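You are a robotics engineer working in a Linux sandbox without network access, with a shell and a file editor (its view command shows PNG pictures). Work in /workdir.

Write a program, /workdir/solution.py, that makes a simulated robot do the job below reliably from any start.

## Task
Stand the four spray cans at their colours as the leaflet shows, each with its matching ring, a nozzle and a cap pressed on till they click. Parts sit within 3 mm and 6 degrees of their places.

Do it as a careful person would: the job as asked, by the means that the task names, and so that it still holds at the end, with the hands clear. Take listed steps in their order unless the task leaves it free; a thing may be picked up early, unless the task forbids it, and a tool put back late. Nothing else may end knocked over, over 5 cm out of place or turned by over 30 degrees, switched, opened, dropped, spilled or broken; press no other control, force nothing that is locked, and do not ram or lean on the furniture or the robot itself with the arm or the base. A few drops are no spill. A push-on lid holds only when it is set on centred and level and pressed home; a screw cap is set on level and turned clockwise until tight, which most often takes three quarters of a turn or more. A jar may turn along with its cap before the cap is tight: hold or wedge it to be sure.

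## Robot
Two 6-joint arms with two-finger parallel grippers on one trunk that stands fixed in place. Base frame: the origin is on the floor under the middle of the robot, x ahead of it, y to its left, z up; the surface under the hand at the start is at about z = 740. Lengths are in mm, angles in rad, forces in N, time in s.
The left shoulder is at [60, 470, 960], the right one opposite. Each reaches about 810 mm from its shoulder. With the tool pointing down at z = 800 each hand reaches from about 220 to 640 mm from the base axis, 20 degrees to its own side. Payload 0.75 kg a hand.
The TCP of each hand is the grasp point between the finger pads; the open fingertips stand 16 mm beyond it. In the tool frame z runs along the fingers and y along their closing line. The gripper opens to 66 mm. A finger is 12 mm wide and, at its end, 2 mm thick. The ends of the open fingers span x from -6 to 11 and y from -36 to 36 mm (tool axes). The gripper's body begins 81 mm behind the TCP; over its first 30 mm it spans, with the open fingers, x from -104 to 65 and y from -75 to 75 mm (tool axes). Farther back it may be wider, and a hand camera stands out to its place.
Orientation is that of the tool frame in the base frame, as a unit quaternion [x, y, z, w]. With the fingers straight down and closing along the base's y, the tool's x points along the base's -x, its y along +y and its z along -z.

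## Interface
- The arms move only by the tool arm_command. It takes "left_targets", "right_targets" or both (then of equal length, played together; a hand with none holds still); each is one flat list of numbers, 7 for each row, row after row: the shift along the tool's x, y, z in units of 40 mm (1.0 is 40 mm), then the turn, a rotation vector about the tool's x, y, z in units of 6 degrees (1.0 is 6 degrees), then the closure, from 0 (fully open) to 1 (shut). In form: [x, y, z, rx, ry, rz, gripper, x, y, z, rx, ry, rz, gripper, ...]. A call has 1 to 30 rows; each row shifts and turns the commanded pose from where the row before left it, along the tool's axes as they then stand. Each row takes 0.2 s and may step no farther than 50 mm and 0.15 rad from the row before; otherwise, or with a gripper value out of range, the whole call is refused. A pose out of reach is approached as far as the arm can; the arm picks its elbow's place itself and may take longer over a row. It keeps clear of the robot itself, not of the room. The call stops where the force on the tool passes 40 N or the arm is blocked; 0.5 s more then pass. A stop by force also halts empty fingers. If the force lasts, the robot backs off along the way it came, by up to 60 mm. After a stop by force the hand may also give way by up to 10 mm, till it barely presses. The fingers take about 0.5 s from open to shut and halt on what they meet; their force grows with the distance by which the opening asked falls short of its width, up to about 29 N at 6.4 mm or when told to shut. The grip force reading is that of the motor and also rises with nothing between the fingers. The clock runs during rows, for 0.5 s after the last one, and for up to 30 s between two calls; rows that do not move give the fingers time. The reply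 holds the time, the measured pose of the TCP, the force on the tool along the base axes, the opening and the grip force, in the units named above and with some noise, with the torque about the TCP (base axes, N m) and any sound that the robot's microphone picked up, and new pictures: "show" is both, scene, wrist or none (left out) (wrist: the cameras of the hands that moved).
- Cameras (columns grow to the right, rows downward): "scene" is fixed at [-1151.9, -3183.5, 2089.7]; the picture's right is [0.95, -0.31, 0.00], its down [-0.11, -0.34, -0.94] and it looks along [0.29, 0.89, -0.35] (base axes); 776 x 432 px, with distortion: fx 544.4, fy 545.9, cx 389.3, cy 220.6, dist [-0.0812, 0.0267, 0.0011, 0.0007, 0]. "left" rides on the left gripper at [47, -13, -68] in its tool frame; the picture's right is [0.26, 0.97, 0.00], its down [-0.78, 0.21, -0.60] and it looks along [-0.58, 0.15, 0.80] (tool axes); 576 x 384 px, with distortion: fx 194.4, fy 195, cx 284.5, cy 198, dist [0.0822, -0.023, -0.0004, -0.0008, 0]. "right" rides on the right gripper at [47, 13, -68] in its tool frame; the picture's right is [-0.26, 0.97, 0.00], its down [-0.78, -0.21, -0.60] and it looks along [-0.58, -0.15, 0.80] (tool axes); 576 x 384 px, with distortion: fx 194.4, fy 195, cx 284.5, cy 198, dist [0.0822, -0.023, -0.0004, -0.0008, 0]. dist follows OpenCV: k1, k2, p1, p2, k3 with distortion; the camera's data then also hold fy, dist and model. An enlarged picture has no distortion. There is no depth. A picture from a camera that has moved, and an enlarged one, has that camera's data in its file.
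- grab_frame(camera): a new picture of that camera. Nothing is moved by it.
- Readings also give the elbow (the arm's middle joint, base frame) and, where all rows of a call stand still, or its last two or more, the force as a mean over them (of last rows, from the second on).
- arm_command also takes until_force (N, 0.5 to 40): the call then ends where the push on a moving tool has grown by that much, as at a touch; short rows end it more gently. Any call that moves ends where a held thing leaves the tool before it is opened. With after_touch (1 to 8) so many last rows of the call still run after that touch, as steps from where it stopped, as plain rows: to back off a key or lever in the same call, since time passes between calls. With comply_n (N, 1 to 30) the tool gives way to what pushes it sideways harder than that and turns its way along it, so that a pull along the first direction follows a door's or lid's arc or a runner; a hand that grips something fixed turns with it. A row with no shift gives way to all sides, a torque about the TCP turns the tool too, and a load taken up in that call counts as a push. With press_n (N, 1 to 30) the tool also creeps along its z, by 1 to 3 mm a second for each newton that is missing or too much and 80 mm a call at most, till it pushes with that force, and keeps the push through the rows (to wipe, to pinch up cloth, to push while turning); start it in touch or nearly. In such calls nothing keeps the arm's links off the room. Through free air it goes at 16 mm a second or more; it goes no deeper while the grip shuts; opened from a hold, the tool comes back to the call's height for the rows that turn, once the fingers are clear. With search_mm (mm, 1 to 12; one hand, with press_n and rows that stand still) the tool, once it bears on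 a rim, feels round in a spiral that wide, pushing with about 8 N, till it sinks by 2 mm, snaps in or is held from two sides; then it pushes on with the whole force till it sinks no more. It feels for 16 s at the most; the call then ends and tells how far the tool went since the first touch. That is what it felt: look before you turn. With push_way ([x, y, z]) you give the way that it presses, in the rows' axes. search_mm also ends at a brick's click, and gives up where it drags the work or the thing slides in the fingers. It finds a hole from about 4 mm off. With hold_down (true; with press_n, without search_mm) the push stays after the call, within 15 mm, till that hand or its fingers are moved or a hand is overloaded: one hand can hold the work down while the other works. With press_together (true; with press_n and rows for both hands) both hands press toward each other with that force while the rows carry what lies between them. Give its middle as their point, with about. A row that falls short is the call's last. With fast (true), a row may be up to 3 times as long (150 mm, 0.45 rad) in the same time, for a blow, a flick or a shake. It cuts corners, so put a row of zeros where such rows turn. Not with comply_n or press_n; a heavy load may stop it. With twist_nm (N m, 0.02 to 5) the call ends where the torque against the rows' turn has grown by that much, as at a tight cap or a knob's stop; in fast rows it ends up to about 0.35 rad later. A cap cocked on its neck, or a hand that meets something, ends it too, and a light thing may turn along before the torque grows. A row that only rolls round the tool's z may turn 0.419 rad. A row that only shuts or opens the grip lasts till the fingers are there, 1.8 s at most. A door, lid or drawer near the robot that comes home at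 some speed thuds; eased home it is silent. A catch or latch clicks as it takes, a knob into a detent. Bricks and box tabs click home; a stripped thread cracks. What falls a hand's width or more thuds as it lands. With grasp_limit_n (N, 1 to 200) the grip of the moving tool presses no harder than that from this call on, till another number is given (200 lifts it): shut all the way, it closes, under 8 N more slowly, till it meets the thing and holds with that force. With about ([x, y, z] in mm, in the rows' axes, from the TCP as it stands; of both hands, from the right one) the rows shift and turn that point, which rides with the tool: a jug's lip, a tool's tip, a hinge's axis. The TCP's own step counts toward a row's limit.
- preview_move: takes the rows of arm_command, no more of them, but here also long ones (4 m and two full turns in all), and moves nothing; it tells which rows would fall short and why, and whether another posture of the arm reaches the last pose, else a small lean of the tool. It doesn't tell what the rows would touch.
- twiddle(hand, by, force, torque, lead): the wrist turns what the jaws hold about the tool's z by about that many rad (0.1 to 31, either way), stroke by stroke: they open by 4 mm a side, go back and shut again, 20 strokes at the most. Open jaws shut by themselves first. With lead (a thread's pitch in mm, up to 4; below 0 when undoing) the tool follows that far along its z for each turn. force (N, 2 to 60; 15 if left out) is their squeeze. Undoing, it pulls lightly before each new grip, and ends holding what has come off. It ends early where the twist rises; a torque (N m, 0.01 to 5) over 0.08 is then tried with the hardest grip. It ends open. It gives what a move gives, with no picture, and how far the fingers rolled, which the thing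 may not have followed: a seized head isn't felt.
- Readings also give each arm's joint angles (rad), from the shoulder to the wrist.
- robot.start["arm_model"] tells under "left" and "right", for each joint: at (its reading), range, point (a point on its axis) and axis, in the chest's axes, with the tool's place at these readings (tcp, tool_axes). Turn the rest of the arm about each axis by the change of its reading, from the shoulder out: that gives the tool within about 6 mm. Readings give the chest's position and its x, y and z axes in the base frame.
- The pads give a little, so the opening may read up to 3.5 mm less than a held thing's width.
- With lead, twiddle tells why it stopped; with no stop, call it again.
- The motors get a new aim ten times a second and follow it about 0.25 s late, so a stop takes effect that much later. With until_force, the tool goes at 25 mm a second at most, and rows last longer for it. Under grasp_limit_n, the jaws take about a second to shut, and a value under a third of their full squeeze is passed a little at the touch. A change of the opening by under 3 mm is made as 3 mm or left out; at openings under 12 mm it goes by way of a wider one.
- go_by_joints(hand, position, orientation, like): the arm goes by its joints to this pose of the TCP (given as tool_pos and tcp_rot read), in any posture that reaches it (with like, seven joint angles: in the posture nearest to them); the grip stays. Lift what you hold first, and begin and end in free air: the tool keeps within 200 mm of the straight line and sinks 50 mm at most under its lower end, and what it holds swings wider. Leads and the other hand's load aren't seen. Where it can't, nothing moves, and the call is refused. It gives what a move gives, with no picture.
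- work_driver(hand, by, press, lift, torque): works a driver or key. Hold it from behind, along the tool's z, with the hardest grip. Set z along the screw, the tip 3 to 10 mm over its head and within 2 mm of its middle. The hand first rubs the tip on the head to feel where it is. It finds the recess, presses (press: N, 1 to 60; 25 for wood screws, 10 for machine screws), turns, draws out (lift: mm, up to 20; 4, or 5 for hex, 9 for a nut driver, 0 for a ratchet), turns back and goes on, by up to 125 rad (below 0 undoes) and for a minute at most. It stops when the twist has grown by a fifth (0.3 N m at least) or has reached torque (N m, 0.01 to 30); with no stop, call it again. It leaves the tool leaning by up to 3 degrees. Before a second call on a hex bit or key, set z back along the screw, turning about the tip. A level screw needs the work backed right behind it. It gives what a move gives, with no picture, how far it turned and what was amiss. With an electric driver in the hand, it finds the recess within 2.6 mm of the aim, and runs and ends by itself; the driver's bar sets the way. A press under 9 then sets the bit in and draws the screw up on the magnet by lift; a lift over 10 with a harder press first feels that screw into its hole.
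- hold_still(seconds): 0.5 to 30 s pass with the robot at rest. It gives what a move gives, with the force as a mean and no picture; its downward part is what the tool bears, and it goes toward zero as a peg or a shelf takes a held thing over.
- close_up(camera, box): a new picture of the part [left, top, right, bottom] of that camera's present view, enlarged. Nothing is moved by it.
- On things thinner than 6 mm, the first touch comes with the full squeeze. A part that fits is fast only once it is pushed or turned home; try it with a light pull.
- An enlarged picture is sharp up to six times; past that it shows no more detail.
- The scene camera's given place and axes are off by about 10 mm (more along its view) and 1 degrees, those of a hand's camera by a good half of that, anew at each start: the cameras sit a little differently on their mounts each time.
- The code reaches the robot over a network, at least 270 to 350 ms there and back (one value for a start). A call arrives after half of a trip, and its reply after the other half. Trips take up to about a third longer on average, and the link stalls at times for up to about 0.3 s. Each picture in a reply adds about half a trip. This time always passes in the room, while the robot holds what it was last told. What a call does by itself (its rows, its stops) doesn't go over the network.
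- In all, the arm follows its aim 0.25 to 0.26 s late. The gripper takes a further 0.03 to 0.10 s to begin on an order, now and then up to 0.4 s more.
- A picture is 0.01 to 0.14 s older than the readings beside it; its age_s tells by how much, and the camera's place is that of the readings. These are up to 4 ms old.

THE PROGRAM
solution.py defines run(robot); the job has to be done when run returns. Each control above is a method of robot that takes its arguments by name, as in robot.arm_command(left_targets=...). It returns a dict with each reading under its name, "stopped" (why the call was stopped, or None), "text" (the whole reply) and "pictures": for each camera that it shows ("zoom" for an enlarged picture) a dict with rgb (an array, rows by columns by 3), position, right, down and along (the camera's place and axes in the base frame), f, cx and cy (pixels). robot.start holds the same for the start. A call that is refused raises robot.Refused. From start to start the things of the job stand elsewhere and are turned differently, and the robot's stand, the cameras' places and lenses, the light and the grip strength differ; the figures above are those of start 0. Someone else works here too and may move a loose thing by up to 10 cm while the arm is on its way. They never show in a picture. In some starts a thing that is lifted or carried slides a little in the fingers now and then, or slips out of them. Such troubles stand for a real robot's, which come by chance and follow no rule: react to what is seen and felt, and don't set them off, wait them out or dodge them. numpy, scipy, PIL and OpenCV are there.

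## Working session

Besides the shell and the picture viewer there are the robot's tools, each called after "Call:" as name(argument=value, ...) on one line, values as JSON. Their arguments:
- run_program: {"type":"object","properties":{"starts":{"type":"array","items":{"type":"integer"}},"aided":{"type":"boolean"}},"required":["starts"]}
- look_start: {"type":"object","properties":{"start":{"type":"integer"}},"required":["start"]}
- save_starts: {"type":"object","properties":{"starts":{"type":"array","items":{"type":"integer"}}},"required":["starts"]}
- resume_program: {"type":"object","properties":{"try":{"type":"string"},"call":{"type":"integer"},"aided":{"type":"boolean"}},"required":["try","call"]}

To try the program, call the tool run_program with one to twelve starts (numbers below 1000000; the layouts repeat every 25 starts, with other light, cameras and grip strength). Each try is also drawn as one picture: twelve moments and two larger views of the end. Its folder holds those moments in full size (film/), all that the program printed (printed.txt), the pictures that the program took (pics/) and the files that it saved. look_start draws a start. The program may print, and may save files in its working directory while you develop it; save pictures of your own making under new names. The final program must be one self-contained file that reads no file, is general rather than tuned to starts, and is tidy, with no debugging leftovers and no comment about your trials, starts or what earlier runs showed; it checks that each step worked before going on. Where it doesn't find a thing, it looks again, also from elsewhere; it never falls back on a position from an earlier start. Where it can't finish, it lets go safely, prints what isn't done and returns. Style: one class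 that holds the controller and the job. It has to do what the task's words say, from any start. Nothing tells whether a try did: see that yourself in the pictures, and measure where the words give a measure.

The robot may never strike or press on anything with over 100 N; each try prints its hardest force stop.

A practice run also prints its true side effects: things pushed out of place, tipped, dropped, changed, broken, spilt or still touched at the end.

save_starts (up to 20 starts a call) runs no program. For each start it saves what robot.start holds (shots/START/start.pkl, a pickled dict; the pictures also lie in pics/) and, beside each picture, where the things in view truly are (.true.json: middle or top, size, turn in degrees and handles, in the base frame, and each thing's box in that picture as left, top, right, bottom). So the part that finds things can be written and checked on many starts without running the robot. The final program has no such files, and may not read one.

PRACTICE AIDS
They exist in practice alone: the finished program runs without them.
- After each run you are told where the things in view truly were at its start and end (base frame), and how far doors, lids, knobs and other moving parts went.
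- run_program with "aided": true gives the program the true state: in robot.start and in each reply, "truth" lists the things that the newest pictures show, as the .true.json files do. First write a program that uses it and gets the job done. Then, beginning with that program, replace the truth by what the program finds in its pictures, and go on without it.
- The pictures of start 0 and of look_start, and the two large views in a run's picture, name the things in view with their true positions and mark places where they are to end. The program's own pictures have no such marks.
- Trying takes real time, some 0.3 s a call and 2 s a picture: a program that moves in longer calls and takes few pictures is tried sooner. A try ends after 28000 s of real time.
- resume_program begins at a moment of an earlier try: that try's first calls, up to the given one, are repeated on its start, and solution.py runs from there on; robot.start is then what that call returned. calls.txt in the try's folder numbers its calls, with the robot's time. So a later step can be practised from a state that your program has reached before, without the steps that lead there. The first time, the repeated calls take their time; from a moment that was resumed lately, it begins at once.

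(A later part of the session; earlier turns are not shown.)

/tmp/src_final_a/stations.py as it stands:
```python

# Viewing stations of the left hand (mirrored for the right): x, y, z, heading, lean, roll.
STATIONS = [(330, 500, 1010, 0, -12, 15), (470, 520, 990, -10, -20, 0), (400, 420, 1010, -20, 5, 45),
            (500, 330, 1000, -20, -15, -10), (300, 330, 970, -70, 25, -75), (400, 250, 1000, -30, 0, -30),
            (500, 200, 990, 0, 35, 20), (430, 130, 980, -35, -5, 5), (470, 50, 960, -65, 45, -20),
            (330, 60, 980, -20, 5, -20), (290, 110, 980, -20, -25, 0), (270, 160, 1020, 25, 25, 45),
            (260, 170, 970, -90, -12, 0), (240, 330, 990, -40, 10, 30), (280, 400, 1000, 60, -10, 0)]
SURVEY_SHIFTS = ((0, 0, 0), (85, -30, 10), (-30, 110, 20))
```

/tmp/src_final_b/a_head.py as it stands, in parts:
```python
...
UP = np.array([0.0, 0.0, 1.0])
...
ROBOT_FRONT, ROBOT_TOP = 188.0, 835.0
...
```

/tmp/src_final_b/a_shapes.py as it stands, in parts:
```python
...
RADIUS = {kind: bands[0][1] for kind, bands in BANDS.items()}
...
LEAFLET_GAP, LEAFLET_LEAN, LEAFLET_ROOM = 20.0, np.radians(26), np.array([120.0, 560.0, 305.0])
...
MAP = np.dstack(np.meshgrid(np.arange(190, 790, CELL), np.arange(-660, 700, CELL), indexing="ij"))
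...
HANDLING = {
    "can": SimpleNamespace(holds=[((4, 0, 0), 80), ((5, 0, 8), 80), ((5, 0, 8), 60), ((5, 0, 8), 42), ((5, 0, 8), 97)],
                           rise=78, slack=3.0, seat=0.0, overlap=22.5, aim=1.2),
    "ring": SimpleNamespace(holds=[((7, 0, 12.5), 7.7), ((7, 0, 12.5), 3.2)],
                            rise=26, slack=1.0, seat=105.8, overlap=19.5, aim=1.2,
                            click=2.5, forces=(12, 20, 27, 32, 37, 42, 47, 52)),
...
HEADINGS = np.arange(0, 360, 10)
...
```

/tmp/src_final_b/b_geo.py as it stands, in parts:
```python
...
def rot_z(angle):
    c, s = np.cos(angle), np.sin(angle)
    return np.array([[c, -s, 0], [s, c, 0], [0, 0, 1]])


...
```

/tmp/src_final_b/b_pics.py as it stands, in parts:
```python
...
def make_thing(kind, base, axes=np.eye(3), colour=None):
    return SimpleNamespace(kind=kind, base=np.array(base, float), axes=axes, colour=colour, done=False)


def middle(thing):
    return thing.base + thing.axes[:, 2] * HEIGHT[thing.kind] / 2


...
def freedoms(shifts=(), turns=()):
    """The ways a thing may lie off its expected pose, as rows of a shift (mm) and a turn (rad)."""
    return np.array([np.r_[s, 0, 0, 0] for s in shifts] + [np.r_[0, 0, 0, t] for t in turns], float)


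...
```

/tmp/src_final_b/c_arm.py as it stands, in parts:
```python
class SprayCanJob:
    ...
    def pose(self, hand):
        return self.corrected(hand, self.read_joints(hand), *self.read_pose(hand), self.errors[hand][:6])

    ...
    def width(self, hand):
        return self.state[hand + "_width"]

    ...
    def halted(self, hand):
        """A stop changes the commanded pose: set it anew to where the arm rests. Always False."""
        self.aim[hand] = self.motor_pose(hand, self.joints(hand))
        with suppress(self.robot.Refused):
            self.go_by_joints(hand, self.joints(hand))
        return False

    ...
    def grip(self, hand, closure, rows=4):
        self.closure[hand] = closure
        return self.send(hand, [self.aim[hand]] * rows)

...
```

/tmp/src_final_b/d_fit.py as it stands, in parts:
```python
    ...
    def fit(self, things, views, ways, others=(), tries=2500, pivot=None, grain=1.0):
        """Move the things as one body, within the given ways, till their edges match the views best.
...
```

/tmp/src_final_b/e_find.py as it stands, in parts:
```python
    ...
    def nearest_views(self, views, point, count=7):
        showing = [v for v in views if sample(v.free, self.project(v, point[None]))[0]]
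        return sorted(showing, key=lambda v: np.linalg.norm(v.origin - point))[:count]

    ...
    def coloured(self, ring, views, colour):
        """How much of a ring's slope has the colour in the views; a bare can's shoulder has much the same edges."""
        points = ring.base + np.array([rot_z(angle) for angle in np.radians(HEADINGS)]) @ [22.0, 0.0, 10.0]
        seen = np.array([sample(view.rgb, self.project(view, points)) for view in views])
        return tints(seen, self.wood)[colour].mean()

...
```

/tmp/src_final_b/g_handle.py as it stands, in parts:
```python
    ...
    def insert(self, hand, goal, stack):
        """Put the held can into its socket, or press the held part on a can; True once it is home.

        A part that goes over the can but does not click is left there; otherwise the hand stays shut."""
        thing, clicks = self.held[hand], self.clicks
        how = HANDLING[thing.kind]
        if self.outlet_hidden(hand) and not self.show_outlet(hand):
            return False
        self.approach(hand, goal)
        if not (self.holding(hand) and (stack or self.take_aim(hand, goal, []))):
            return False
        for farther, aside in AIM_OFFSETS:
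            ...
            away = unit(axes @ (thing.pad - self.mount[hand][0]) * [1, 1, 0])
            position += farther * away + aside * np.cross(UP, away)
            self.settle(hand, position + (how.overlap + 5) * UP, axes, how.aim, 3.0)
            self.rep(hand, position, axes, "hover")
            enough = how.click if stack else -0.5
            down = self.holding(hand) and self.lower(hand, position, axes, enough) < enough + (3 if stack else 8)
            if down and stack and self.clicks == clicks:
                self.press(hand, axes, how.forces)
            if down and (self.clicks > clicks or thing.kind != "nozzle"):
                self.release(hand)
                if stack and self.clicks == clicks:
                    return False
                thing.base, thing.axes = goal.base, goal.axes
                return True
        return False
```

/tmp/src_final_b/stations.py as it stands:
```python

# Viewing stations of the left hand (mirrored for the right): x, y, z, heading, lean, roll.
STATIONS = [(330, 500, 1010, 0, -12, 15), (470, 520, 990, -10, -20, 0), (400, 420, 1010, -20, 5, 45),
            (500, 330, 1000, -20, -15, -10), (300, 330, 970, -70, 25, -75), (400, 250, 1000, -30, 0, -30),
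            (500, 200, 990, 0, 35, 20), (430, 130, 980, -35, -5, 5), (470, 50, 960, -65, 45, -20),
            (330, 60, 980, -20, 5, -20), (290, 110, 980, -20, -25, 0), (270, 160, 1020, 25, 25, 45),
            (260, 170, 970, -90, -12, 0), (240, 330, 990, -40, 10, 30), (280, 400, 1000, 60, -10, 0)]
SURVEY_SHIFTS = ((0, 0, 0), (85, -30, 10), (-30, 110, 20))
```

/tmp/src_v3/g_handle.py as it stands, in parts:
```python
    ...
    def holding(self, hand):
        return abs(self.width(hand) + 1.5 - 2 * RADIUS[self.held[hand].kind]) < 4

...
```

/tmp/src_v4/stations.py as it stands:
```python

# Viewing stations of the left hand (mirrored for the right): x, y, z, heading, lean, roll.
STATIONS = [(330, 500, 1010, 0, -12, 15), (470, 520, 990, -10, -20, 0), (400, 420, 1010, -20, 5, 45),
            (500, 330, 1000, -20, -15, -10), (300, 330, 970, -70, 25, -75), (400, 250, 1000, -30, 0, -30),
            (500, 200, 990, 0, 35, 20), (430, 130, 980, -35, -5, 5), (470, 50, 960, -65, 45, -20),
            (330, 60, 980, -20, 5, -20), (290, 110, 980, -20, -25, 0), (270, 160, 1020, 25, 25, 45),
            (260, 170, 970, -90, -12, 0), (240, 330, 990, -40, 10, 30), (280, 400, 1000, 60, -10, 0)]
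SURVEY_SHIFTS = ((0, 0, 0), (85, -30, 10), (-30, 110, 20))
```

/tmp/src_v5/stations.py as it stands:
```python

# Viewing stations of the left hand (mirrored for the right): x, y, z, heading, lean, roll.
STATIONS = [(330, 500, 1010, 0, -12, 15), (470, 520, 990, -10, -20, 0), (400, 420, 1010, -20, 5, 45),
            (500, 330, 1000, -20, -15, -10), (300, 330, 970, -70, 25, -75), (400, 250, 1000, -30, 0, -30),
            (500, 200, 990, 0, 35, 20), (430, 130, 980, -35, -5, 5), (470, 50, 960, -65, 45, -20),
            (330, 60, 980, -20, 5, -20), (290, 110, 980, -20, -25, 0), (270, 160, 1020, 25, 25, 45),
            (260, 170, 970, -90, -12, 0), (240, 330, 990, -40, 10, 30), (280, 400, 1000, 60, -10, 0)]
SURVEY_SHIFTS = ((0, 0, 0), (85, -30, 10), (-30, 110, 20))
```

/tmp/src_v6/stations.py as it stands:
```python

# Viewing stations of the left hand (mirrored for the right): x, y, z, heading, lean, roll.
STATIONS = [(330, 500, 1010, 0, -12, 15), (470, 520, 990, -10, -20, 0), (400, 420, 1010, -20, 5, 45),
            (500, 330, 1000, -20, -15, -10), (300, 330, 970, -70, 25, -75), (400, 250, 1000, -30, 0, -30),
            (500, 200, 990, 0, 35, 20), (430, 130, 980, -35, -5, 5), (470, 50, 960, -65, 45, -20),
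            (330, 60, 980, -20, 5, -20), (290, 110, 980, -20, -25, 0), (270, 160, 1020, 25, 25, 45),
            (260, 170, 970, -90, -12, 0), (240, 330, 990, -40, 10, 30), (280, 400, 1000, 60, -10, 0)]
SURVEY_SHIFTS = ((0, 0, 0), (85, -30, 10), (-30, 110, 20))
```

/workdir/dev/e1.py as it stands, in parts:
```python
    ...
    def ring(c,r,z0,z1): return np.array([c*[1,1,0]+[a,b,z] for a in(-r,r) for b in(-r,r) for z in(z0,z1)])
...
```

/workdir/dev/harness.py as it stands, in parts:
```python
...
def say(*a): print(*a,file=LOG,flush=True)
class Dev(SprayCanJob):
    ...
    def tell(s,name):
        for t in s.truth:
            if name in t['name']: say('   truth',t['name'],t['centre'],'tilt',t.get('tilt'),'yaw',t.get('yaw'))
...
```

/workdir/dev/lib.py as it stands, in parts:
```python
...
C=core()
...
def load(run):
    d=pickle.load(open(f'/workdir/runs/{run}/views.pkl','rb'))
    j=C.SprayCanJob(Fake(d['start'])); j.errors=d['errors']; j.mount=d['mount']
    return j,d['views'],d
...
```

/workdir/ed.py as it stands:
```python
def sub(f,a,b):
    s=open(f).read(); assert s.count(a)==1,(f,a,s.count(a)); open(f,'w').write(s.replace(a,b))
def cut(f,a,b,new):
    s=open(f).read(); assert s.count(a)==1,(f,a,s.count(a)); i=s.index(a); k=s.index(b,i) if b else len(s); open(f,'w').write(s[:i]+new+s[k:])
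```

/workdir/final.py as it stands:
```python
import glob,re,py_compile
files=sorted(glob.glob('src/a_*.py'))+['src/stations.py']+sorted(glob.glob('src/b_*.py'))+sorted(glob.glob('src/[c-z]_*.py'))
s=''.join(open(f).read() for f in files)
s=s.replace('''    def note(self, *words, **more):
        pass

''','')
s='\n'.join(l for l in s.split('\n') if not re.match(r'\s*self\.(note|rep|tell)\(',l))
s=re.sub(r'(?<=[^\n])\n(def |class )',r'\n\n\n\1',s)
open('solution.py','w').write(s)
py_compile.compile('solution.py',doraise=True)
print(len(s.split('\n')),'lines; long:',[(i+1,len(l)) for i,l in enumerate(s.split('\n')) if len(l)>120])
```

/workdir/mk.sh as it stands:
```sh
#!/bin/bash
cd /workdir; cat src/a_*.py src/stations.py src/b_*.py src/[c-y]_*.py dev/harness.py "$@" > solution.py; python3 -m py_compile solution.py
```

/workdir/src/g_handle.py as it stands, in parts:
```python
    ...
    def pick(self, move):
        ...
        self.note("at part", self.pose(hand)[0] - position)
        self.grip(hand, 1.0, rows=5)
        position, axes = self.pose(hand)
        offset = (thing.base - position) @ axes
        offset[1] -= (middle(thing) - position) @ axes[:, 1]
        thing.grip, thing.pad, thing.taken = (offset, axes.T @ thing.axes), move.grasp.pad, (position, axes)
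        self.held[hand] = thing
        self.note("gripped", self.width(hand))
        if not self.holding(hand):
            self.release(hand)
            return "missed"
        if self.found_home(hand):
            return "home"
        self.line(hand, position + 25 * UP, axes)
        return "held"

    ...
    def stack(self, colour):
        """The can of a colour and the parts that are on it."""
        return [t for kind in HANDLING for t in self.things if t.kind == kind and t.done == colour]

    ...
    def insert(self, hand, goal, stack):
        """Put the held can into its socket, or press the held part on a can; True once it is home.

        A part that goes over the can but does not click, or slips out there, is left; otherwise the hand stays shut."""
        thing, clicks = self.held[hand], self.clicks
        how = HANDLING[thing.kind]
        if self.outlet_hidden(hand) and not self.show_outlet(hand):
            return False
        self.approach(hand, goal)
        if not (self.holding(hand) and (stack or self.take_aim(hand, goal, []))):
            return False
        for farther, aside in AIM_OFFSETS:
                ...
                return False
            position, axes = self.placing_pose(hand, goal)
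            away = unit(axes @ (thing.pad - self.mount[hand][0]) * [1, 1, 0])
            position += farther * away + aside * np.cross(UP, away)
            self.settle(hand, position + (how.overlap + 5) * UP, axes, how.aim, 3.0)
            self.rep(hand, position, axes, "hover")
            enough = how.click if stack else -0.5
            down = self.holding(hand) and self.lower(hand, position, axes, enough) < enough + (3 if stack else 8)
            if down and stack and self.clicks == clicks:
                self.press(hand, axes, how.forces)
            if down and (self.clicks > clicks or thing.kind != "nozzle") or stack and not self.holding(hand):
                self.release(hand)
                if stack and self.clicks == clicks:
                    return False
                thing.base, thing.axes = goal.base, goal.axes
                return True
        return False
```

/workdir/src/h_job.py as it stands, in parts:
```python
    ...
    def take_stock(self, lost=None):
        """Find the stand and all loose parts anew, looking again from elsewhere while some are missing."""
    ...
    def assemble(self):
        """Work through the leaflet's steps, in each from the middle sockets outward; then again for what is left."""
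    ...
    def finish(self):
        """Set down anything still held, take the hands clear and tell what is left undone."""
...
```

```bash
cd /workdir && python3 final.py; for r in runs/038_*; do echo "== $r"; awk '/INJECT/{printf "\n%s | ",$0; inj=1; kind=$2; n=0; next} inj&&/PLAN/{n++; if(n==1)printf "PLAN "; if(n>1&&done){inj=0;done=0}} inj&&n==0&&/truth/&&$0~kind&&!seen[$0]++{split($0,a,/[][,]/); if(a[4]>850&&!(a[4]==870&&0)) printf "(%s,%s,%s t%s) ",a[2],a[3],a[4],$(NF-2)} inj&&/locate/{printf "loc%s ",$5} inj&&/missing/{printf "%s ",$4=="[]"?"ok":"MISSING"} inj&&/ pull /{printf "pull%s,%s ",$5,$6} inj&&/pick /{printf "%s ",$4} inj&&/delivered/{printf "%s ",$4; if($4=="True")inj=0}' $r/log.txt | cut -c1-330; echo; done
```

```text
1520 lines; long: []
== runs/038_start1

   INJECT ring [ 0.01  0.24 23.96] width 0.0 | (501.0, 9.0, 871.0 t0) False loc0.2 ok PLAN loc0.71 pull[0.2,0.75] held True 
   INJECT ring [ 0.49  0.46 33.47] width 0.0 | (501.0, 170.0, 871.0 t0) (500.0, 90.0, 870.0 t0) (501.0, 9.0, 870.0 t0) (500.0, -71.0, 870.0 t0) False loc0.24 ok PLAN loc0.74 pull[0.26,0.69] held True 
   INJECT cap [ 0.38  0.36 19.03] width 35.6 | (500.0, -70.0, 890.0 t0) (501.0, 9.0, 890.0 t0) (500.0, 90.0, 892.0 t0) True 
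   INJECT cap [-0.76 -0.45 26.18] width 0.0 | (501.0, 169.0, 892.0 t0) (500.0, 89.0, 890.0 t0) False loc0.35 ok PLAN loc0.7 pull[0.3,0.67] held True 

== runs/038_start12

   INJECT ring [ 0.81  0.59 35.51] width 0.0 | (501.0, -41.0, 871.0 t0) False loc0.17 ok PLAN loc0.77 pull[0.22,0.8 held True 
   INJECT ring [ 0.48  0.42 23.76] width 0.0 | (500.0, 40.0, 871.0 t0) (500.0, -41.0, 870.0 t0) False loc0.22 ok PLAN loc0.86 pull[0.26,0.89] held True 
   INJECT ring [ 0.46 -0.34 18.52] width 3.0 | (500.0, 40.0, 870.0 t0) (501.0, -121.0, 871.0 t0) False (501.0, -120.0, 871.0 t0) loc0.2 ok PLAN loc0.8 pull[0.26,0.75] held True 
   INJECT ring [ 0.56 -1.35 26.31] width 0.0 | (501.0, 120.0, 871.0 t0) (499.0, 39.0, 870.0 t0) (500.0, -121.0, 870.0 t0) False loc0.22 ok PLAN loc0.89 pull[0.31,0.82] held True 
   INJECT cap [-0.13  0.12 15.01] width 35.9 | (499.0, -41.0, 892.0 t0) True 
   INJECT cap [ 1.28 -0.02 20.37] width 0.0 | (500.0, -41.0, 890.0 t0) (494.0, -109.0, 893.0 t6) (500.0, 39.0, 890.0 t0) False (500.0, -121.0, 892.0 t0) loc0.27 ok PLAN loc0.76 pull[0.38,0.65] held True 

== runs/038_start15

   INJECT ring [-0.46 -0.25 14.28] width 31.2 | (450.0, 39.0, 870.0 t0) (451.0, -39.0, 871.0 t0) False (451.0, -40.0, 871.0 t0) loc0.28 ok PLAN loc0.84 pull[0.25,0.81] held True 
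   INJECT ring [-0.81  1.13 21.15] width 0.0 | (450.0, 119.0, 871.0 t0) (450.0, -41.0, 870.0 t0) False loc0.25 ok PLAN loc0.83 pull[0.34,0.67] held True 
   INJECT nozzle [ 0.61  0.31 10.17] width 13.9 | (451.0, 119.0, 891.0 t1) (450.0, -41.0, 890.0 t0) (451.0, -120.0, 900.0 t33) True 
   INJECT cap [-1.37 -1.63 25.43] width 0.0 | (450.0, 38.0, 890.0 t0) False loc0.18 ok PLAN loc1.01 held True 

== runs/038_start18

   INJECT ring [-1.32  0.77 24.38] width 0.0 | (500.0, 69.0, 871.0 t0) (500.0, -11.0, 870.0 t0) False loc0.21 ok PLAN loc0.77 pull[0.2,0.76] held True 
   INJECT ring [ 1.25  0.13 13.28] width 31.3 | (500.0, 70.0, 870.0 t0) (499.0, -11.0, 870.0 t0) (500.0, -90.0, 871.0 t0) False (500.0, -91.0, 871.0 t0) loc0.33 ok PLAN loc0.7 pull[0.21,0.68] held True 
   INJECT ring [-0.47  0.2  24.37] width 0.0 | (500.0, -91.0, 870.0 t0) (501.0, -170.0, 871.0 t0) False loc0.22 ok PLAN loc0.71 pull[0.39,0.63] held True 
   INJECT nozzle [-1.49 -0.12 20.73] width 0.0 | (500.0, -10.0, 890.0 t0) (500.0, 70.0, 890.0 t0) False ok PLAN loc0.8 held True 
   INJECT nozzle [-2.4  -3.19 18.05] width 0.0 | (499.0, -90.0, 890.0 t0) False loc0.29 ok PLAN loc0.83 held True 
   INJECT cap [-0.67 -0.29 36.19] width 0.0 | (492.0, -16.0, 894.0 t17) False loc0.16 MISSING MISSING ok PLAN loc0.76 held False ok loc0.79 held True 
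   INJECT cap [ 0.87  0.83 13.68] width 36.3 | (498.0, -90.0, 892.0 t1) (500.0, -11.0, 890.0 t0) (500.0, 70.0, 890.0 t0) True 

== runs/038_start24

   INJECT ring [-0.42  1.35 34.06] width 0.0 | (501.0, -20.0, 871.0 t0) False loc0.1 ok PLAN loc0.77 pull[0.24,0.86] held True 
   INJECT ring [-0.75 -0.03  4.09] width 49.5 | (502.0, 139.0, 871.0 t0) (501.0, 59.0, 870.0 t0) (501.0, -21.0, 870.0 t0) True 
   INJECT ring [-0.53  0.17 15.83] width 0.0 | (500.0, 220.0, 871.0 t1) (501.0, 139.0, 870.0 t0) False (501.0, 219.0, 871.0 t0) loc0.34 ok PLAN loc0.81 pull[0.38,0.71] held True 
   INJECT nozzle [ 2.9  -0.32 12.34] width 0.0 | (500.0, -21.0, 890.0 t0) False loc0.49 PLAN loc0.43 turned loc0.32 gone MISSING MISSING ok loc0.83 held True 
   INJECT cap [-0.64  0.69  9.6 ] width 36.1 | (501.0, 58.0, 892.0 t0) (500.0, -21.0, 890.0 t0) True 
   INJECT cap [ 0.49 -0.62 19.28] width 0.0 | (501.0, 59.0, 890.0 t0) True 

== runs/038_start9

   INJECT ring [ 1.82 -2.22 31.92] width 0.0 | (501.0, -11.0, 871.0 t0) False loc0.17 ok PLAN loc0.77 pull[0.26,0.83] held True 
   INJECT ring [-0.91  0.3  16.13] width 31.3 | (500.0, 68.0, 871.0 t0) (499.0, -10.0, 870.0 t0) False (500.0, 69.0, 871.0 t0) loc0.21 ok PLAN loc0.74 pull[0.26,0.8 held True 
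   INJECT ring [ 1.92  1.97 10.33] width 31.3 | (501.0, 69.0, 870.0 t0) (500.0, -10.0, 870.0 t0) (500.0, -88.0, 871.0 t1) False (501.0, -91.0, 871.0 t0) loc0.31 ok PLAN loc0.71 pull[0.22,0.76] held True 
   INJECT ring [-0.04  0.05  2.77] width 49.3 | (500.0, -91.0, 870.0 t0) (500.0, -169.0, 872.0 t0) True 
   INJECT cap [-0.15 -0.43 27.22] width 0.0 | (500.0, 70.0, 890.0 t0) (500.0, -91.0, 892.0 t0) (500.0, -10.0, 890.0 t0) False loc0.27 ok PLAN loc0.72 pull[0.35,0.63] held True 
```

```bash
cd /workdir && grep -B2 -A9 "INJECT cap \[ 0.49" runs/038_start24/log.txt | cut -c1-170; echo; grep -A28 "INJECT nozzle" runs/038_start15/log.txt | grep -v "  lower\|truth" | cut -c1-170; echo;  grep -A150 "INJECT cap \[-0.67" runs/038_start18/log.txt | grep -v "found? \(cap\|nozzle\) None 0\.[6-9]\|  lower\|  press" | cut -c1-170 | head -50
```

```text
   ! 1249 arm_command ['heard: snap']
   ! NOT HOLDING 1249 left 0.0 [504.35 139.3  927.28]
   INJECT cap [ 0.49 -0.62 19.28] width 0.0
   truth black safety cap [501.0, 59.0, 890.0] tilt 0 yaw 91.0
   truth black safety cap [437.0, -320.0, 755.0] tilt 0 yaw -98.0
   truth black safety cap [500.0, -21.0, 890.0] tilt 0 yaw -10.0
   ! NOT HOLDING 1250 left 0.0 [504.45 139.51 927.28]
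  lower 1250 t2420.9 l [ 0.45 -2.31 23.25] [-0.12 -0.3  -0.16] F [0.3, -0.2, -0.2] w 0.0 25.5
[1253 t2427] delivered True 
   truth black safety cap [501.0, 59.0, 890.0] tilt 0 yaw 91.0
   truth black safety cap [437.0, -320.0, 755.0] tilt 0 yaw -98.0
   truth black safety cap [500.0, -21.0, 890.0] tilt 0 yaw -10.0

   INJECT nozzle [ 0.61  0.31 10.17] width 13.9
  press 8 775 t1450.6 r [-0.97 -0.83  0.21] [ 0.47 -0.35 -0.2 ] F [-2.9, -3.0, 0.7] w 13.9 29.9
  press 12 776 t1452.0 r [-1.06 -0.94  0.21] [ 0.29 -0.17 -0.25] F [-4.2, -3.6, 3.8] w 13.9 30.0
  press 16 777 t1453.4 r [ 0.55  0.09 -0.36] [ 0.32 -0.28 -0.12] F [-2.0, -1.7, 7.3] w 13.9 30.1
  press 20 778 t1454.8 r [ 0.77  0.48 -0.56] [ 0.14 -0.1  -0.13] F [-2.5, -2.0, 9.9] w 13.9 30.8
  press 25 779 t1456.3 r [ 0.96  0.49 -0.66] [ 0.03 -0.13 -0.13] F [-1.1, -1.2, 15.8] w 13.9 30.0
  press 27 780 t1457.7 r [ 0.67  0.28 -0.75] [-0.01 -0.03 -0.13] F [-1.4, -2.0, 15.0] w 13.9 29.9
[782 t1460] held nozzle 0.41 0.67 [ 2.65 -0.13  1.08] [0.45 0.29 0.84] v159
[782 t1460] outlet 0.3 350 43 
[783 t1460] target 0.78 [ 0.29 -0.51  0.03] v160
hover 785 t1466.3 r [-0.09 -0.08  8.36] [-0.12  0.2   0.03] F [-0.4, -0.2, -1.8] w 13.9 30.1
  press 8 787 t1469.8 r [-0.28 -0.54 -0.31] [0.04 0.16 0.09] F [-1.4, 0.5, 3.8] w 13.9 30.1
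  press 12 788 t1471.2 r [-0.16 -0.65 -0.4 ] [-0.08 -0.04  0.28] F [-2.0, -1.3, 5.1] w 13.9 29.9
  press 16 789 t1472.6 r [-0.35 -0.57 -0.78] [-0.04  0.16 -0.09] F [-1.9, -0.9, 7.9] w 13.9 29.6
  press 20 790 t1474.2 r [-0.35 -0.64 -2.46] [-0.2   0.18  0.03] F [-1.4, -0.7, 11.2] w 13.9 30.0
   ! 791 arm_command ['heard: snap']
  press 25 791 t1475.6 r [-0.24 -0.58 -5.64] [-0.5   0.46  0.2 ] F [-0.5, -0.8, 12.1] w 13.9 30.4
[794 t1481] delivered True 
[794 t1481] PLAN cap yellow 4.13 right 20 38 80 0 [ 497.9  -215.41  745.26] [447.18  37.62 874.94] [0. 0. 1.] True 
[799 t1492] locate cap 0.8 [-0.33  0.4   0.75] [0. 0. 1.] v161

   INJECT cap [-0.67 -0.29 36.19] width 0.0
   truth black safety cap [492.0, -16.0, 894.0] tilt 17 yaw 153.0
   truth black safety cap [433.0, -407.0, 763.0] tilt 0 yaw 47.0
   truth black safety cap [528.0, -321.0, 763.0] tilt 0 yaw 8.0
   truth black safety cap [510.0, -375.0, 763.0] tilt 0 yaw -90.0
   ! NOT HOLDING 1219 right 0.0 [496.43 -10.52 937.83]
hover 1219 t2231.3 r [-0.83 -0.19 36.49] [-0.16 -0.55  0.14] F [-2.7, -2.4, -1.1] w 0.0 25.4
[1222 t2237] delivered False 
   truth black safety cap [492.0, -16.0, 894.0] tilt 17 yaw 153.0
   truth black safety cap [433.0, -407.0, 763.0] tilt 0 yaw 47.0
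   truth black safety cap [528.0, -321.0, 763.0] tilt 0 yaw 8.0
   truth black safety cap [510.0, -375.0, 763.0] tilt 0 yaw -90.0
[1223 t2237] locate cap 0.16 [10.11 17.64  1.22] [-0.25 -0.31  0.92] v325
[1287 t2317] stand [0.42, 0.42, 0.02] 
[1287 t2317] found? cap None 0.17 [274.65 329.38 726.58] [0. 0. 1.] 
[1287 t2317] found? cap None 0.08 [590.35  87.88 757.85] [0.02 1.   0.  ] 
[1287 t2317] found? cap None 0.2 [ 212.49 -271.82  751.58] [-1.    0.01  0.  ] 
[1287 t2317] found? cap None 0.23 [ 185.47 -119.58  753.57] [ 1.   -0.04  0.  ] 
[1287 t2317] found? cap None 0.24 [183.37 309.27 753.15] [1. 0. 0.] 
[1287 t2317] found? cap None 0.11 [477.63 115.72 768.73] [ 0.05 -1.    0.  ] 
[1287 t2317] found? cap None 0.18 [489.55 -57.63 769.12] [0.91 0.41 0.  ] 
[1287 t2317] found? cap None 0.12 [486.34  25.75 774.59] [-0.88  0.47  0.  ] 
[1287 t2317] found? cap None 0.08 [498.65  71.58 870.02] [0. 0. 1.] 
[1287 t2317] found? cap None 0.23 [494.95 -13.05 873.16] [0. 0. 1.] 
[1287 t2317] found? cap None 0.09 [498.37 -88.12 874.05] [0. 0. 1.] 
[1287 t2317] found? cap None 0.05 [ 495.72 -172.1   870.82] [0. 0. 1.] 
   ODD black safety cap [492.0, -16.0, 894.0] tilt 17 found None
[1287 t2317] missing [('cap', None, 1)] 
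[1351 t2428] stand [0.43, 0.01, 0.43] 
[1351 t2428] found? cap None 0.23 [434.88 338.97 756.98] [0. 1. 0.] 
[1351 t2428] found? cap None 0.06 [580.61 -24.63 755.9 ] [0.99 0.15 0.  ] 
[1351 t2428] found? cap None 0.23 [391.99 339.01 757.83] [-0.  1.  0.] 
[1351 t2428] found? cap None 0.17 [ 192.25 -190.94  734.06] [ 0.3  -0.41  0.86] 
[1351 t2428] found? cap None 0.17 [ 254.59 -202.47  756.14] [-0.98 -0.19  0.  ] 
[1351 t2428] found? cap None 0.15 [ 195.9  -215.49  744.28] [ 0.3  -0.36  0.88] 
[1351 t2428] found? cap None 0.13 [503.    95.76 768.87] [0.03 1.   0.  ] 
[1351 t2428] found? cap None 0.12 [485.93  31.77 773.12] [-0.89 -0.45  0.  ] 
[1351 t2428] found? cap None 0.11 [ 488.03 -139.13  773.63] [-0.79  0.61  0.  ] 
[1351 t2428] found? cap None 0.08 [500.3   68.22 877.85] [0. 0. 1.] 
[1351 t2428] found? cap None 0.23 [494.86 -13.11 872.51] [0. 0. 1.] 
[1351 t2428] found? cap None 0.12 [497.51 -93.11 872.45] [0. 0. 1.] 
[1351 t2428] found? cap None 0.17 [ 495.02 -172.18  875.12] [0. 0. 1.] 
   ODD black safety cap [492.0, -16.0, 894.0] tilt 17 found None
[1351 t2428] missing [('cap', None, 1)] 
[1415 t2538] stand [0.33, 0.05, 0.35] 
[1415 t2538] found? cap None 0.1 [578.63  47.13 726.58] [0. 0. 1.] 
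[1415 t2538] found? cap None 0.12 [360.77 339.69 759.06] [0.05 1.   0.  ] 
[1415 t2538] found? cap None 0.1 [475.25 339.38 756.88] [0.04 1.   0.  ] 
[1415 t2538] found? cap None 0.34 [ 212.63 -175.11  754.35] [-1.   -0.01  0.  ] 
[1415 t2538] found? cap None 0.37 [184.05 205.67 755.75] [1.   0.01 0.  ] 
```

```bash
cd /workdir && grep -A260 "INJECT cap \[-0.67" runs/038_start18/log.txt | awk '/\[1415/{on=1} on' | grep -v "found? \(cap\|nozzle\) None 0\.[01]\|  lower\|  press\|truth" | cut -c1-170 | head -48; echo; grep -A75 "INJECT nozzle" runs/038_start24/log.txt | grep -v "found? \(cap\|nozzle\) None 0\.[016-9]\|  lower\|  press" | cut -c1-170 | head -24
```

```text
[1415 t2538] stand [0.33, 0.05, 0.35] 
[1415 t2538] found? cap None 0.34 [ 212.63 -175.11  754.35] [-1.   -0.01  0.  ] 
[1415 t2538] found? cap None 0.37 [184.05 205.67 755.75] [1.   0.01 0.  ] 
[1415 t2538] found? cap None 0.4 [213.55 168.46 754.47] [-1.    0.04  0.  ] 
[1415 t2538] found? cap None 0.21 [494.42 -10.82 874.37] [0. 0. 1.] 
   ODD black safety cap [492.0, -16.0, 894.0] tilt 17 found None
[1415 t2538] missing [] 
[1415 t2538] PLAN cap yellow 4.45 right 20 38 80 0 [ 525.18 -321.56  742.93] [497.02 -10.69 872.81] [0. 0. 1.] True 
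[1418 t2572] locate cap 0.76 [-0.81  1.03  1.68] [0. 0. 1.] v416
[1420 t2577] at part [-0.3   0.61  0.43] 
[1421 t2579] gripped 35.2 
[1422 t2582] pick held 
[1432 t2605] held cap 0.67 0.61 [-1.12 -0.28 -0.58] [-0.01  0.01  1.  ] v417
[1433 t2605] target 0.27 [-0.2   0.08  1.27] v418
[1433 t2605] delivered False 
   ! 1434 arm_command ['heard: thud']
[1443 t2631] held cap 0.65 0.6 [-0.06  0.11  0.08] [-0.   -0.01  1.  ] v419
[1514 t2724] stand [0.45, 0.03, 0.45] 
[1514 t2724] found? cap None 0.45 [ 406.91 -121.73  762.88] [0.76 0.65 0.  ] 
[1514 t2724] found? cap None 0.63 [ 526.01 -321.84  742.87] [0. 0. 1.] 
[1514 t2724] found? cap None 0.74 [ 429.83 -407.25  744.84] [0. 0. 1.] 
[1514 t2724] found? cap None 0.67 [ 506.76 -375.52  743.81] [0. 0. 1.] 
[1514 t2724] found? cap None 0.23 [ 184.85 -119.29  753.84] [ 1.   -0.02  0.  ] 
[1514 t2724] found? cap None 0.22 [213.03 299.55 754.86] [-0.99  0.1   0.  ] 
   ODD black safety cap [421.0, -112.0, 766.0] tilt 89 found 90
[1514 t2724] missing [] 
[1514 t2724] PLAN cap yellow 4.48 right 20 38 80 0 [ 526.01 -321.84  742.87] [497.71 -10.35 872.38] [0. 0. 1.] True 
[1517 t2759] locate cap 0.79 [-0.96  0.94  2.  ] [0. 0. 1.] v450
[1519 t2764] at part [ 0.21 -0.22  0.56] 
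[1520 t2766] gripped 35.2 
[1521 t2768] pick held 
[1531 t2793] held cap 0.66 0.61 [0.13 0.06 2.61] [-0.02 -0.02  1.  ] v451
[1532 t2793] target 0.62 [-0.33  0.61  0.98] v452
hover 1534 t2798.0 r [ 0.52  0.26 28.56] [-0.05 -0.05 -0.19] F [0.2, -0.6, -0.2] w 35.2 33.1
   ! 1541 arm_command ['heard: snap']
[1544 t2816] delivered True 
[1544 t2816] PLAN cap red 6.64 right 20 50 120 0 [ 506.76 -375.52  743.81] [498.16  69.65 872.38] [0. 0. 1.] True 
[1549 t2827] locate cap 0.76 [-1.06  0.22  1.15] [0. 0. 1.] v453
[1552 t2834] at part [ 0.55 -0.23  0.98] 
[1553 t2836] gripped 36.1 
[1554 t2838] pick held 
[1565 t2867] held cap 0.64 0.58 [-0.66  0.19  1.03] [ 0.   -0.01  1.  ] v454
[1566 t2867] target 0.59 [-0.2   0.8   0.43] v455
hover 1567 t2870.1 r [-0.18  0.2  30.1 ] [-0.04  0.24  0.01] F [-5.5, -5.2, -1.4] w 35.2 29.9
   ! 1576 arm_command ['heard: snap']
[1579 t2891] delivered True 
[1579 t2891] PLAN cap green 3.14 right 20 25 60 0 [ 429.83 -407.25  744.84] [497.26 -90.35 872.38] [0. 0. 1.] True 
[1584 t2901] locate cap 0.78 [-0.5   0.59  0.59] [0. 0. 1.] v456

   INJECT nozzle [ 2.9  -0.32 12.34] width 0.0
   truth white nozzle [308.0, 190.0, 755.0] tilt 0 yaw -90.0
   truth white nozzle [308.0, 130.0, 755.0] tilt 0 yaw -90.0
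   truth white nozzle [559.0, 65.0, 756.0] tilt 90 yaw -170.0
   truth white nozzle [500.0, -21.0, 890.0] tilt 0 yaw -90.0
   ! NOT HOLDING 583 left 0.0 [505.22  63.8  922.68]
hover 583 t1148.2 l [ 2.88  0.01 13.36] [-0.04  1.48  4.09] F [4.2, -1.3, 0.9] w 0.0 26.0
[586 t1154] delivered False 
   truth white nozzle [308.0, 190.0, 755.0] tilt 0 yaw -90.0
   truth white nozzle [308.0, 130.0, 755.0] tilt 0 yaw -90.0
   truth white nozzle [559.0, 65.0, 756.0] tilt 90 yaw -170.0
   truth white nozzle [500.0, -21.0, 890.0] tilt 0 yaw -90.0
[587 t1154] locate nozzle 0.49 [-7.48  9.13 -5.42] [-0.47 -0.04  0.88] v138
[587 t1154] outlet 0.0 0 0 
[587 t1154] PLAN nozzle green 15.7 left 9 5 0 0 [498.09  73.66 892.51] [320.     0.   747.94] [0. 0. 1.] False 
[592 t1164] locate nozzle 0.43 [5.07 4.65 4.97] [ 0.   -0.12  0.99] v139
[592 t1164] outlet 0.05 169 62 
[592 t1164] pick turned 
[592 t1164] PLAN nozzle green 15.78 left 9 32 300 0 [503.16  78.3  897.48] [320.     0.   747.94] [0. 0. 1.] False 
[597 t1176] locate nozzle 0.32 [-8.04  2.78  2.43] [-0.29  0.39  0.87] v140
[597 t1176] pick gone 
[660 t1260] stand [0.42, 0.42, 0.03] 
[660 t1260] found? nozzle None 0.26 [615.43 337.72 748.61] [-0.13  0.99  0.  ] 
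[660 t1260] found? nozzle None 0.2 [616.32 -54.88 748.31] [-0.13 -0.99  0.  ] 
```

```bash
cd /workdir && python3 - <<'E'
from ed import *
f='src/g_handle.py'
sub(f,'''        A part that goes over the can but does not click, or slips out there, is left; otherwise the hand stays shut."""''',
'''        A part that goes over the can but does not click is left there; otherwise the hand stays shut."""''')
sub(f,'''            if down and (self.clicks > clicks or thing.kind != "nozzle") or stack and not self.holding(hand):
''','''            if down and (self.clicks > clicks or thing.kind != "nozzle"):
''')
sub(f,'''            if down and stack and self.clicks == clicks:
''','''            if not self.holding(hand):
                break
            if down and stack and self.clicks == clicks:
''')
E
grep -n "def candidates" -A30 src/e_find.py; cat > dev/t69.py <<'E'
from lib import *
import re,time
# on-can search: every later survey of the given runs, every can that lacks its next part
for run in sys.argv[1:]:
    run=os.path.basename(run); j,V,d=load(run); j.wood=np.array([205.,175,128])
    groups=[];cur=[]
    for v in V:
        if v.f<250 and v.width>64: cur.append(v)
        else:
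            if len(cur)>20: groups+= [cur[i:i+30] for i in range(0,len(cur)-20,30)]
            cur=[]
    for g in groups[1:]:
        j.things=[t for t in g[-1].things if t.done]
        T={(t['name'],tuple(t['centre'])):t for v in g for t in v.truth}
        for c in C.COLOURS:
            st=j.stack(c)
            if not 0<len(st)<4: continue
            kind=list(C.HANDLING)[len(st)]; how=C.HANDLING[kind]
            tr=[t for t in T.values() if t['name'].endswith(kind) and t['centre'][2]>850 and np.hypot(*(np.array(t['centre'])-st[0].base)[:2])<30]
            a=C.make_thing(kind,st[0].base+(how.seat+how.click/2)*C.UP); sh=j.nearest_views(g,a.base)
            col=j.coloured(a,sh,c) if kind=='ring' else 1
            m1=j.fit([a],sh,C.freedoms(np.diag([2,2,3])),st)
            b=C.make_thing(kind,st[0].base+(how.seat+how.overlap/3)*C.UP); r=C.RADIUS[kind]/2
            m2=j.fit([b],sh,C.freedoms(np.diag([r+2,r+2,how.overlap/3+2]),np.diag([.4,.4,0])[:2]),st,tries=20000)
            print(run[-7:],g[0].n,c,kind,'POS t%d'%tr[0]['tilt'] if tr else 'neg','col %.2f  %.2f %.2f'%(col,m1,m2),(C.middle(b)-tr[0]['centre']).round(0) if tr else '',round(np.degrees(np.arccos(b.axes[2,2]))),flush=True)
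    del V,d
E
cd dev; time python3 t69.py ../runs/038_* > /tmp/o.txt; grep POS /tmp/o.txt; for k in ring nozzle cap; do grep "$k neg" /tmp/o.txt | sort -k9 -n -r | head -4; grep -c "$k neg" /tmp/o.txt; done
```

```text
154:    def candidates(self, kind, colour, count, masks, views):
155-        """Fits of a kind of part where the map suggests one, on the board, the table or the stand, and on the cans."""
156-        mask = masks[colour or {"nozzle": "white", "cap": "dark"}[kind]].copy()
157-        cells = np.dstack([MAP, np.full(MAP.shape[:2], self.table + 12)])
158-        for thing in self.things:
159-            mask[thing_distance(thing, cells) < 3] = 0
160-        patch, surround = {"can": ((0, 18), (45, 55)), "ring": ((18, 25), (0, 12)), "nozzle": ((0, 6), (14, 20)),
161-                           "cap": ((0, 16), (32, 40))}[kind]
162-        board, plate = slab_distance(self.slabs["board"], cells) < 32, slab_distance(self.slabs["plate"], cells) < 3
163-        x, y = np.moveaxis(MAP - self.slabs["board"].centre[:2], -1, 0)
164-        table = ~board & ((x < 0) | (np.abs(y) > LEAFLET_ROOM[1] / 2 + 30))
165-        for place in (spots(mask * ~plate, board, patch, surround, count + 2)
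166-                      + spots(mask, table, patch, surround, 3) + spots(mask * plate, board, patch, surround, 3)):
167-            showing = self.nearest_views(views, np.r_[place, MAP_HEIGHT])
168-            if showing:
169-                eye = np.mean([view.origin for view in showing], axis=0)
170-                place = place + (eye[:2] - place) * OVER_MAP[kind] / (eye[2] - MAP_HEIGHT)
171-                spread = 24 if kind == "can" else 4 + RADIUS[kind] / 2
172-                yield self.recognise(kind, np.r_[place, self.level_at(place)], showing, spread, self.things)
173-        for stack in map(self.stack, [colour] if colour else COLOURS):
174-            if 0 < len(stack) == list(HANDLING).index(kind):
175-                thing = make_thing(kind, stack[0].base + (HANDLING[kind].seat + HANDLING[kind].click / 2) * UP)
176-                showing = self.nearest_views(views, thing.base)
177-                if not colour or self.coloured(thing, showing, colour) > 0.3:
178-                    yield self.fit([thing], showing, freedoms(np.diag([2, 2, 3])), stack), thing
179-
180-    def find_outlet(self, nozzle, views):
181-        """Turn a nozzle's axes to its outlet as the views show it.
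182-
183-        If they hardly do, it is as it was when the nozzle last stood there, or else on the robot's side."""
184-        before = [t.axes[:, 0] for t in self.forgotten if t.kind == "nozzle"
_start1 58 green ring POS t0 col 0.68  0.44 0.45 [ 9. -3. -1.] 1
_start1 102 red ring POS t0 col 0.70  0.45 0.44 [ 9. -3. -1.] 1
_start1 198 red cap POS t0 col 1.00  0.52 0.52 [ 9. -4. -1.] 1
start12 59 green ring POS t0 col 0.73  0.46 0.46 [-6.  2. -4.] 1
start12 97 yellow ring POS t0 col 0.63  0.51 0.51 [-6.  0. -4.] 0
start12 135 blue ring POS t0 col 0.69  0.47 0.47 [-6.  2. -5.] 1
start12 175 red ring POS t0 col 0.74  0.47 0.48 [-7.  0. -5.] 1
start12 233 blue cap POS t0 col 1.00  0.49 0.49 [-6.  3. -5.] 1
start15 59 green ring POS t0 col 0.69  0.48 0.48 [-4. -3. -2.] 1
start15 97 red ring POS t0 col 0.76  0.47 0.47 [-3. -1. -0.] 1
start18 65 red ring POS t0 col 0.73  0.45 0.45 [-2.  0. -2.] 1
start18 103 green ring POS t0 col 0.67  0.45 0.45 [-2.  0. -3.] 1
start18 141 blue ring POS t0 col 0.66  0.41 0.41 [-2. -0. -3.] 1
start18 326 yellow cap POS t17 col 1.00  0.24 0.60 [-2. -0. -2.] 17
start18 356 yellow cap POS t17 col 1.00  0.23 0.58 [-2. -0. -2.] 18
start18 386 yellow cap POS t17 col 1.00  0.21 0.45 [-2. -1. -3.] 21
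start24 54 blue ring POS t0 col 0.60  0.43 0.44 [3. 5. 1.] 2
start24 98 red ring POS t0 col 0.70  0.44 0.45 [0. 5. 0.] 1
_start9 58 yellow ring POS t0 col 0.63  0.51 0.51 [ 3.  1. -2.] 0
_start9 96 red ring POS t0 col 0.72  0.48 0.48 [ 2.  1. -2.] 1
_start9 134 green ring POS t0 col 0.72  0.43 0.43 [ 4.  1. -2.] 0
_start9 193 green cap POS t0 col 1.00  0.55 0.55 [ 4.  0. -2.] 1
start15 97 blue ring neg col 0.00  0.28 0.40  16
start15 59 blue ring neg col 0.00  0.26 0.36  16
_start9 96 green ring neg col 0.00  0.23 0.36  15
start24 54 green ring neg col 0.00  0.21 0.33  18
24
start24 275 red nozzle neg col 1.00  0.05 0.20  42
start24 171 red nozzle neg col 1.00  0.04 0.20  42
_start1 102 blue nozzle neg col 1.00  0.05 0.20  26
start24 171 yellow nozzle neg col 1.00  0.03 0.19  31
44
start24 275 yellow cap neg col 1.00  0.16 0.25  18
start12 233 red cap neg col 1.00  0.12 0.25  24
_start9 193 blue cap neg col 1.00  0.03 0.25  22
start18 356 red cap neg col 1.00  0.11 0.24  4
42
real	1m41.038s
user	2m58.687s
sys	0m4.691s
```

```bash
cd /workdir && python3 - <<'E'
from ed import *
f='src/e_find.py'
cut(f,'''                thing = make_thing(kind, stack[0].base + (HANDLING[kind].seat + HANDLING[kind].click / 2) * UP)''','''
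    def find_outlet''','''                aside, above = RADIUS[kind] / 2 + 2, HANDLING[kind].overlap / 3
                thing = make_thing(kind, stack[0].base + (HANDLING[kind].seat + above) * UP)
                showing = self.nearest_views(views, thing.base)
                ways = freedoms(np.diag([aside, aside, above + 2]), np.diag([0.4, 0.4, 0])[:2])
                match = self.fit([thing], showing, ways, stack, tries=20000)
                if showing and (not colour or self.coloured(thing, showing, colour) > 0.3):
                    yield match, thing
''')
sub(f,'''        table = ~board & ((x < 0) | (np.abs(y) > LEAFLET_ROOM[1] / 2 + 30))
''','''        table = ~board & ((x < 0) | (np.abs(y) > LEAFLET_ROOM[1] / 2 + 30))
        board, table = (zone & (MAP[..., 0] > ROBOT_FRONT + 28) for zone in (board, table))
''')
sub(f,'''points = ring.base + np.array([rot_z(angle) for angle in np.radians(HEADINGS)]) @ [22.0, 0.0, 10.0]''','''points = ring.base + ring.axes @ np.array([rot_z(angle) for angle in np.radians(HEADINGS)]) @ [22.0, 0.0, 10.0]''')
E
python3 final.py; sed -i "s/            print(run\[-7:\]/            col=j.coloured(b,sh,c) if kind=='ring' else 1\n            print(run[-7:]/; s/            if not 0<len(st)<4: continue/            if len(st)!=1: continue/" dev/t69.py; cd dev; python3 t69.py ../runs/038_* ../runs/034_* > /tmp/o.txt; grep POS /tmp/o.txt | awk '{print $8}' | sort -n | head -3;  grep neg /tmp/o.txt | awk '{print $7}' | sort -n -r | head -3; wc -l /tmp/o.txt; sed -n 1,60p t62.py
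```

```text
1526 lines; long: []
0.60
0.61
0.63
0.01
0.00
0.00
48 /tmp/o.txt
from lib import *
import kinsim,time
from types import SimpleNamespace as NS
def survey(run):
    j,V,d=load(run)
    V=[v for v in V if v.f<250][:30]
    for v in V: j.place_view(v)
    notes=[]
    j.note=lambda *a,**k: notes.append(a)
    t=time.time(); j.find_missing(V)
    T={}
    for v in V:
        for x in v.truth: T[x['name'],tuple(x['centre'])]=x
    odd=[]
    for x in T.values():
        k=x['name'].split()[-1]
        if k in C.HANDLING:
            m=[y for y in j.things if y.kind==k and np.linalg.norm(C.middle(y)-x['centre'])<14]
            tilt=np.degrees(np.arccos(np.clip(m[0].axes[2,2],-1,1))) if m else None
            if not m or abs(tilt-x['tilt'])>8: odd.append((x['name'],x['centre'],tilt))
    low={k:round(min([n[3] for n in notes if n[0]=='found?' and n[1]==k and any(n[4] is t.base for t in j.things)]+[9]),2) for k in C.HANDLING}
    false={k:round(max([n[3] for n in notes if n[0]=='found?' and n[1]==k and n[4] is not None and all(np.linalg.norm(n[4]-t.base)>25 for t in j.things if t.kind==k)]+[0]),2) for k in C.HANDLING}
    print(run,'missing',j.missing(),'odd',odd,'low',list(low.values()),'false',list(false.values()),'n',len(notes),'%ds'%(time.time()-t),flush=True)
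    pickle.dump(dict(things=j.things,sockets=j.sockets,slabs=j.slabs,table=j.table,to_tags=j.to_tags,start={k:v for k,v in d['start'].items() if k!='pictures'}),open(f'/tmp/state_{run}.pkl','wb'))
if __name__=='__main__':
    for r in sys.argv[1:]: survey(r)
```

```bash
cd /workdir && cat > dev/e8.py <<'E'
class Drop(Dev):
    """faults: parts let go over their can or on the way, and a click that is not heard"""
    drop=None; carry=None; deaf=False
    def setup(s):
        s.rng=np.random.default_rng(int(abs(s.robot.start['left_tool_pos'][0])*10)+7)
        s.count={k:0 for k in HANDLING}
        slots=[(k,i) for k in HANDLING for i in range(4)]; s.rng.shuffle(slots); slots=[(k,int(i)) for k,i in slots]
        s.faults={}
        for what,kinds in (('deaf',('ring','cap')),('over',('ring','cap')),('carry',('ring',)),('carry',('cap',)),('carry',('nozzle',))):
            slot=next(x for x in slots if x[0] in kinds and x not in s.faults); s.faults[slot]=what
        say('FAULTS',s.faults)
    def insert(s,hand,goal,stack):
        t=s.held[hand]; n=sum(x.kind==t.kind and bool(x.done) for x in s.things)
        what=s.faults.pop((t.kind,n),None)
        if what=='over': s.drop=[goal,s.rng.uniform(8,HANDLING[t.kind].overlap+19)]
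        if what=='carry': s.carry=int(s.rng.integers(1,7))
        if what=='deaf': s.deaf=True; say('   INJECT',t.kind,'deaf')
        r=super().insert(hand,goal,stack); s.drop=s.carry=None; s.deaf=False
        return r
    def call(s,name,**k):
        hit=False
        if name=='arm_command' and s.carry:
            hand=next(iter(k)).split('_')[0]
            if s.holding(hand):
                s.carry-=1
                if not s.carry:
                    R=np.reshape(k[hand+'_targets'],(-1,7)); c=max(1-(s.width(hand)+9)/66,0)
                    R=np.vstack([R[:3],[[0,0,0,0,0,0,1]]*3]); R[:3,6]=c; k[hand+'_targets']=R.ravel().tolist(); k['show']='wrist'; hit=True
        clicks=s.clicks; o=super().call(name,**k)
        if s.deaf: s.clicks=clicks
        if hit:
            say('   INJECT',s.held[hand].kind,'carry',s.pose(hand)[0],'width',s.width(hand)); s.tell(s.held[hand].kind); o=dict(o,stopped='injected')
        return o
    def line(s,hand,*a,**k):
        t=s.held[hand]
        if s.drop and t and s.holding(hand):
            P,A=s.pose(hand); b=P+A@t.grip[0]-s.drop[0].base
            if np.hypot(*b[:2])<12 and b[2]<s.drop[1]:
                s.drop=None; c=max(1-(s.width(hand)+9)/66,0)
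                s.call('arm_command',**{hand+'_targets':[0,0,0,0,0,0,c]*3+[0,0,0,0,0,0,1]*4},show='wrist')
                say('   INJECT',t.kind,'over',b,'width',s.width(hand)); s.tell(t.kind)
                if not s.holding(hand): return s.halted(hand)
        return super().line(hand,*a,**k)
def experiment(j):
    j.__class__=Drop; j.setup()
    j.take_stock()
    j.assemble(); j.finish()
E
cat > inj.sh <<'E'
for r in "$@"; do echo -n "== $r"; awk '/INJECT/{printf "\n%s | ",$0; inj=1; next} inj&&/ODD/{sub(/ *ODD /,""); printf "{%s} ",$0} inj&&/NO PLAN/{printf "NOPLAN "} inj&&/STOPPED/{printf "STOP "} inj&&/locate/{printf "loc%s ",$5} inj&&/missing/{printf "%s ",$4=="[]"?"ok":"MISSING"} inj&&/ pull /{printf "pull%s,%s ",$5,$6} inj&&/pick /{printf "%s ",$4; if($4=="home")inj=0} inj&&/delivered/{printf "%s ",$4; if($4=="True")inj=0}' $r/log.txt | cut -c1-360; done
E
chmod +x inj.sh; ./mk.sh dev/e8.py
```

```text
(no output)
```

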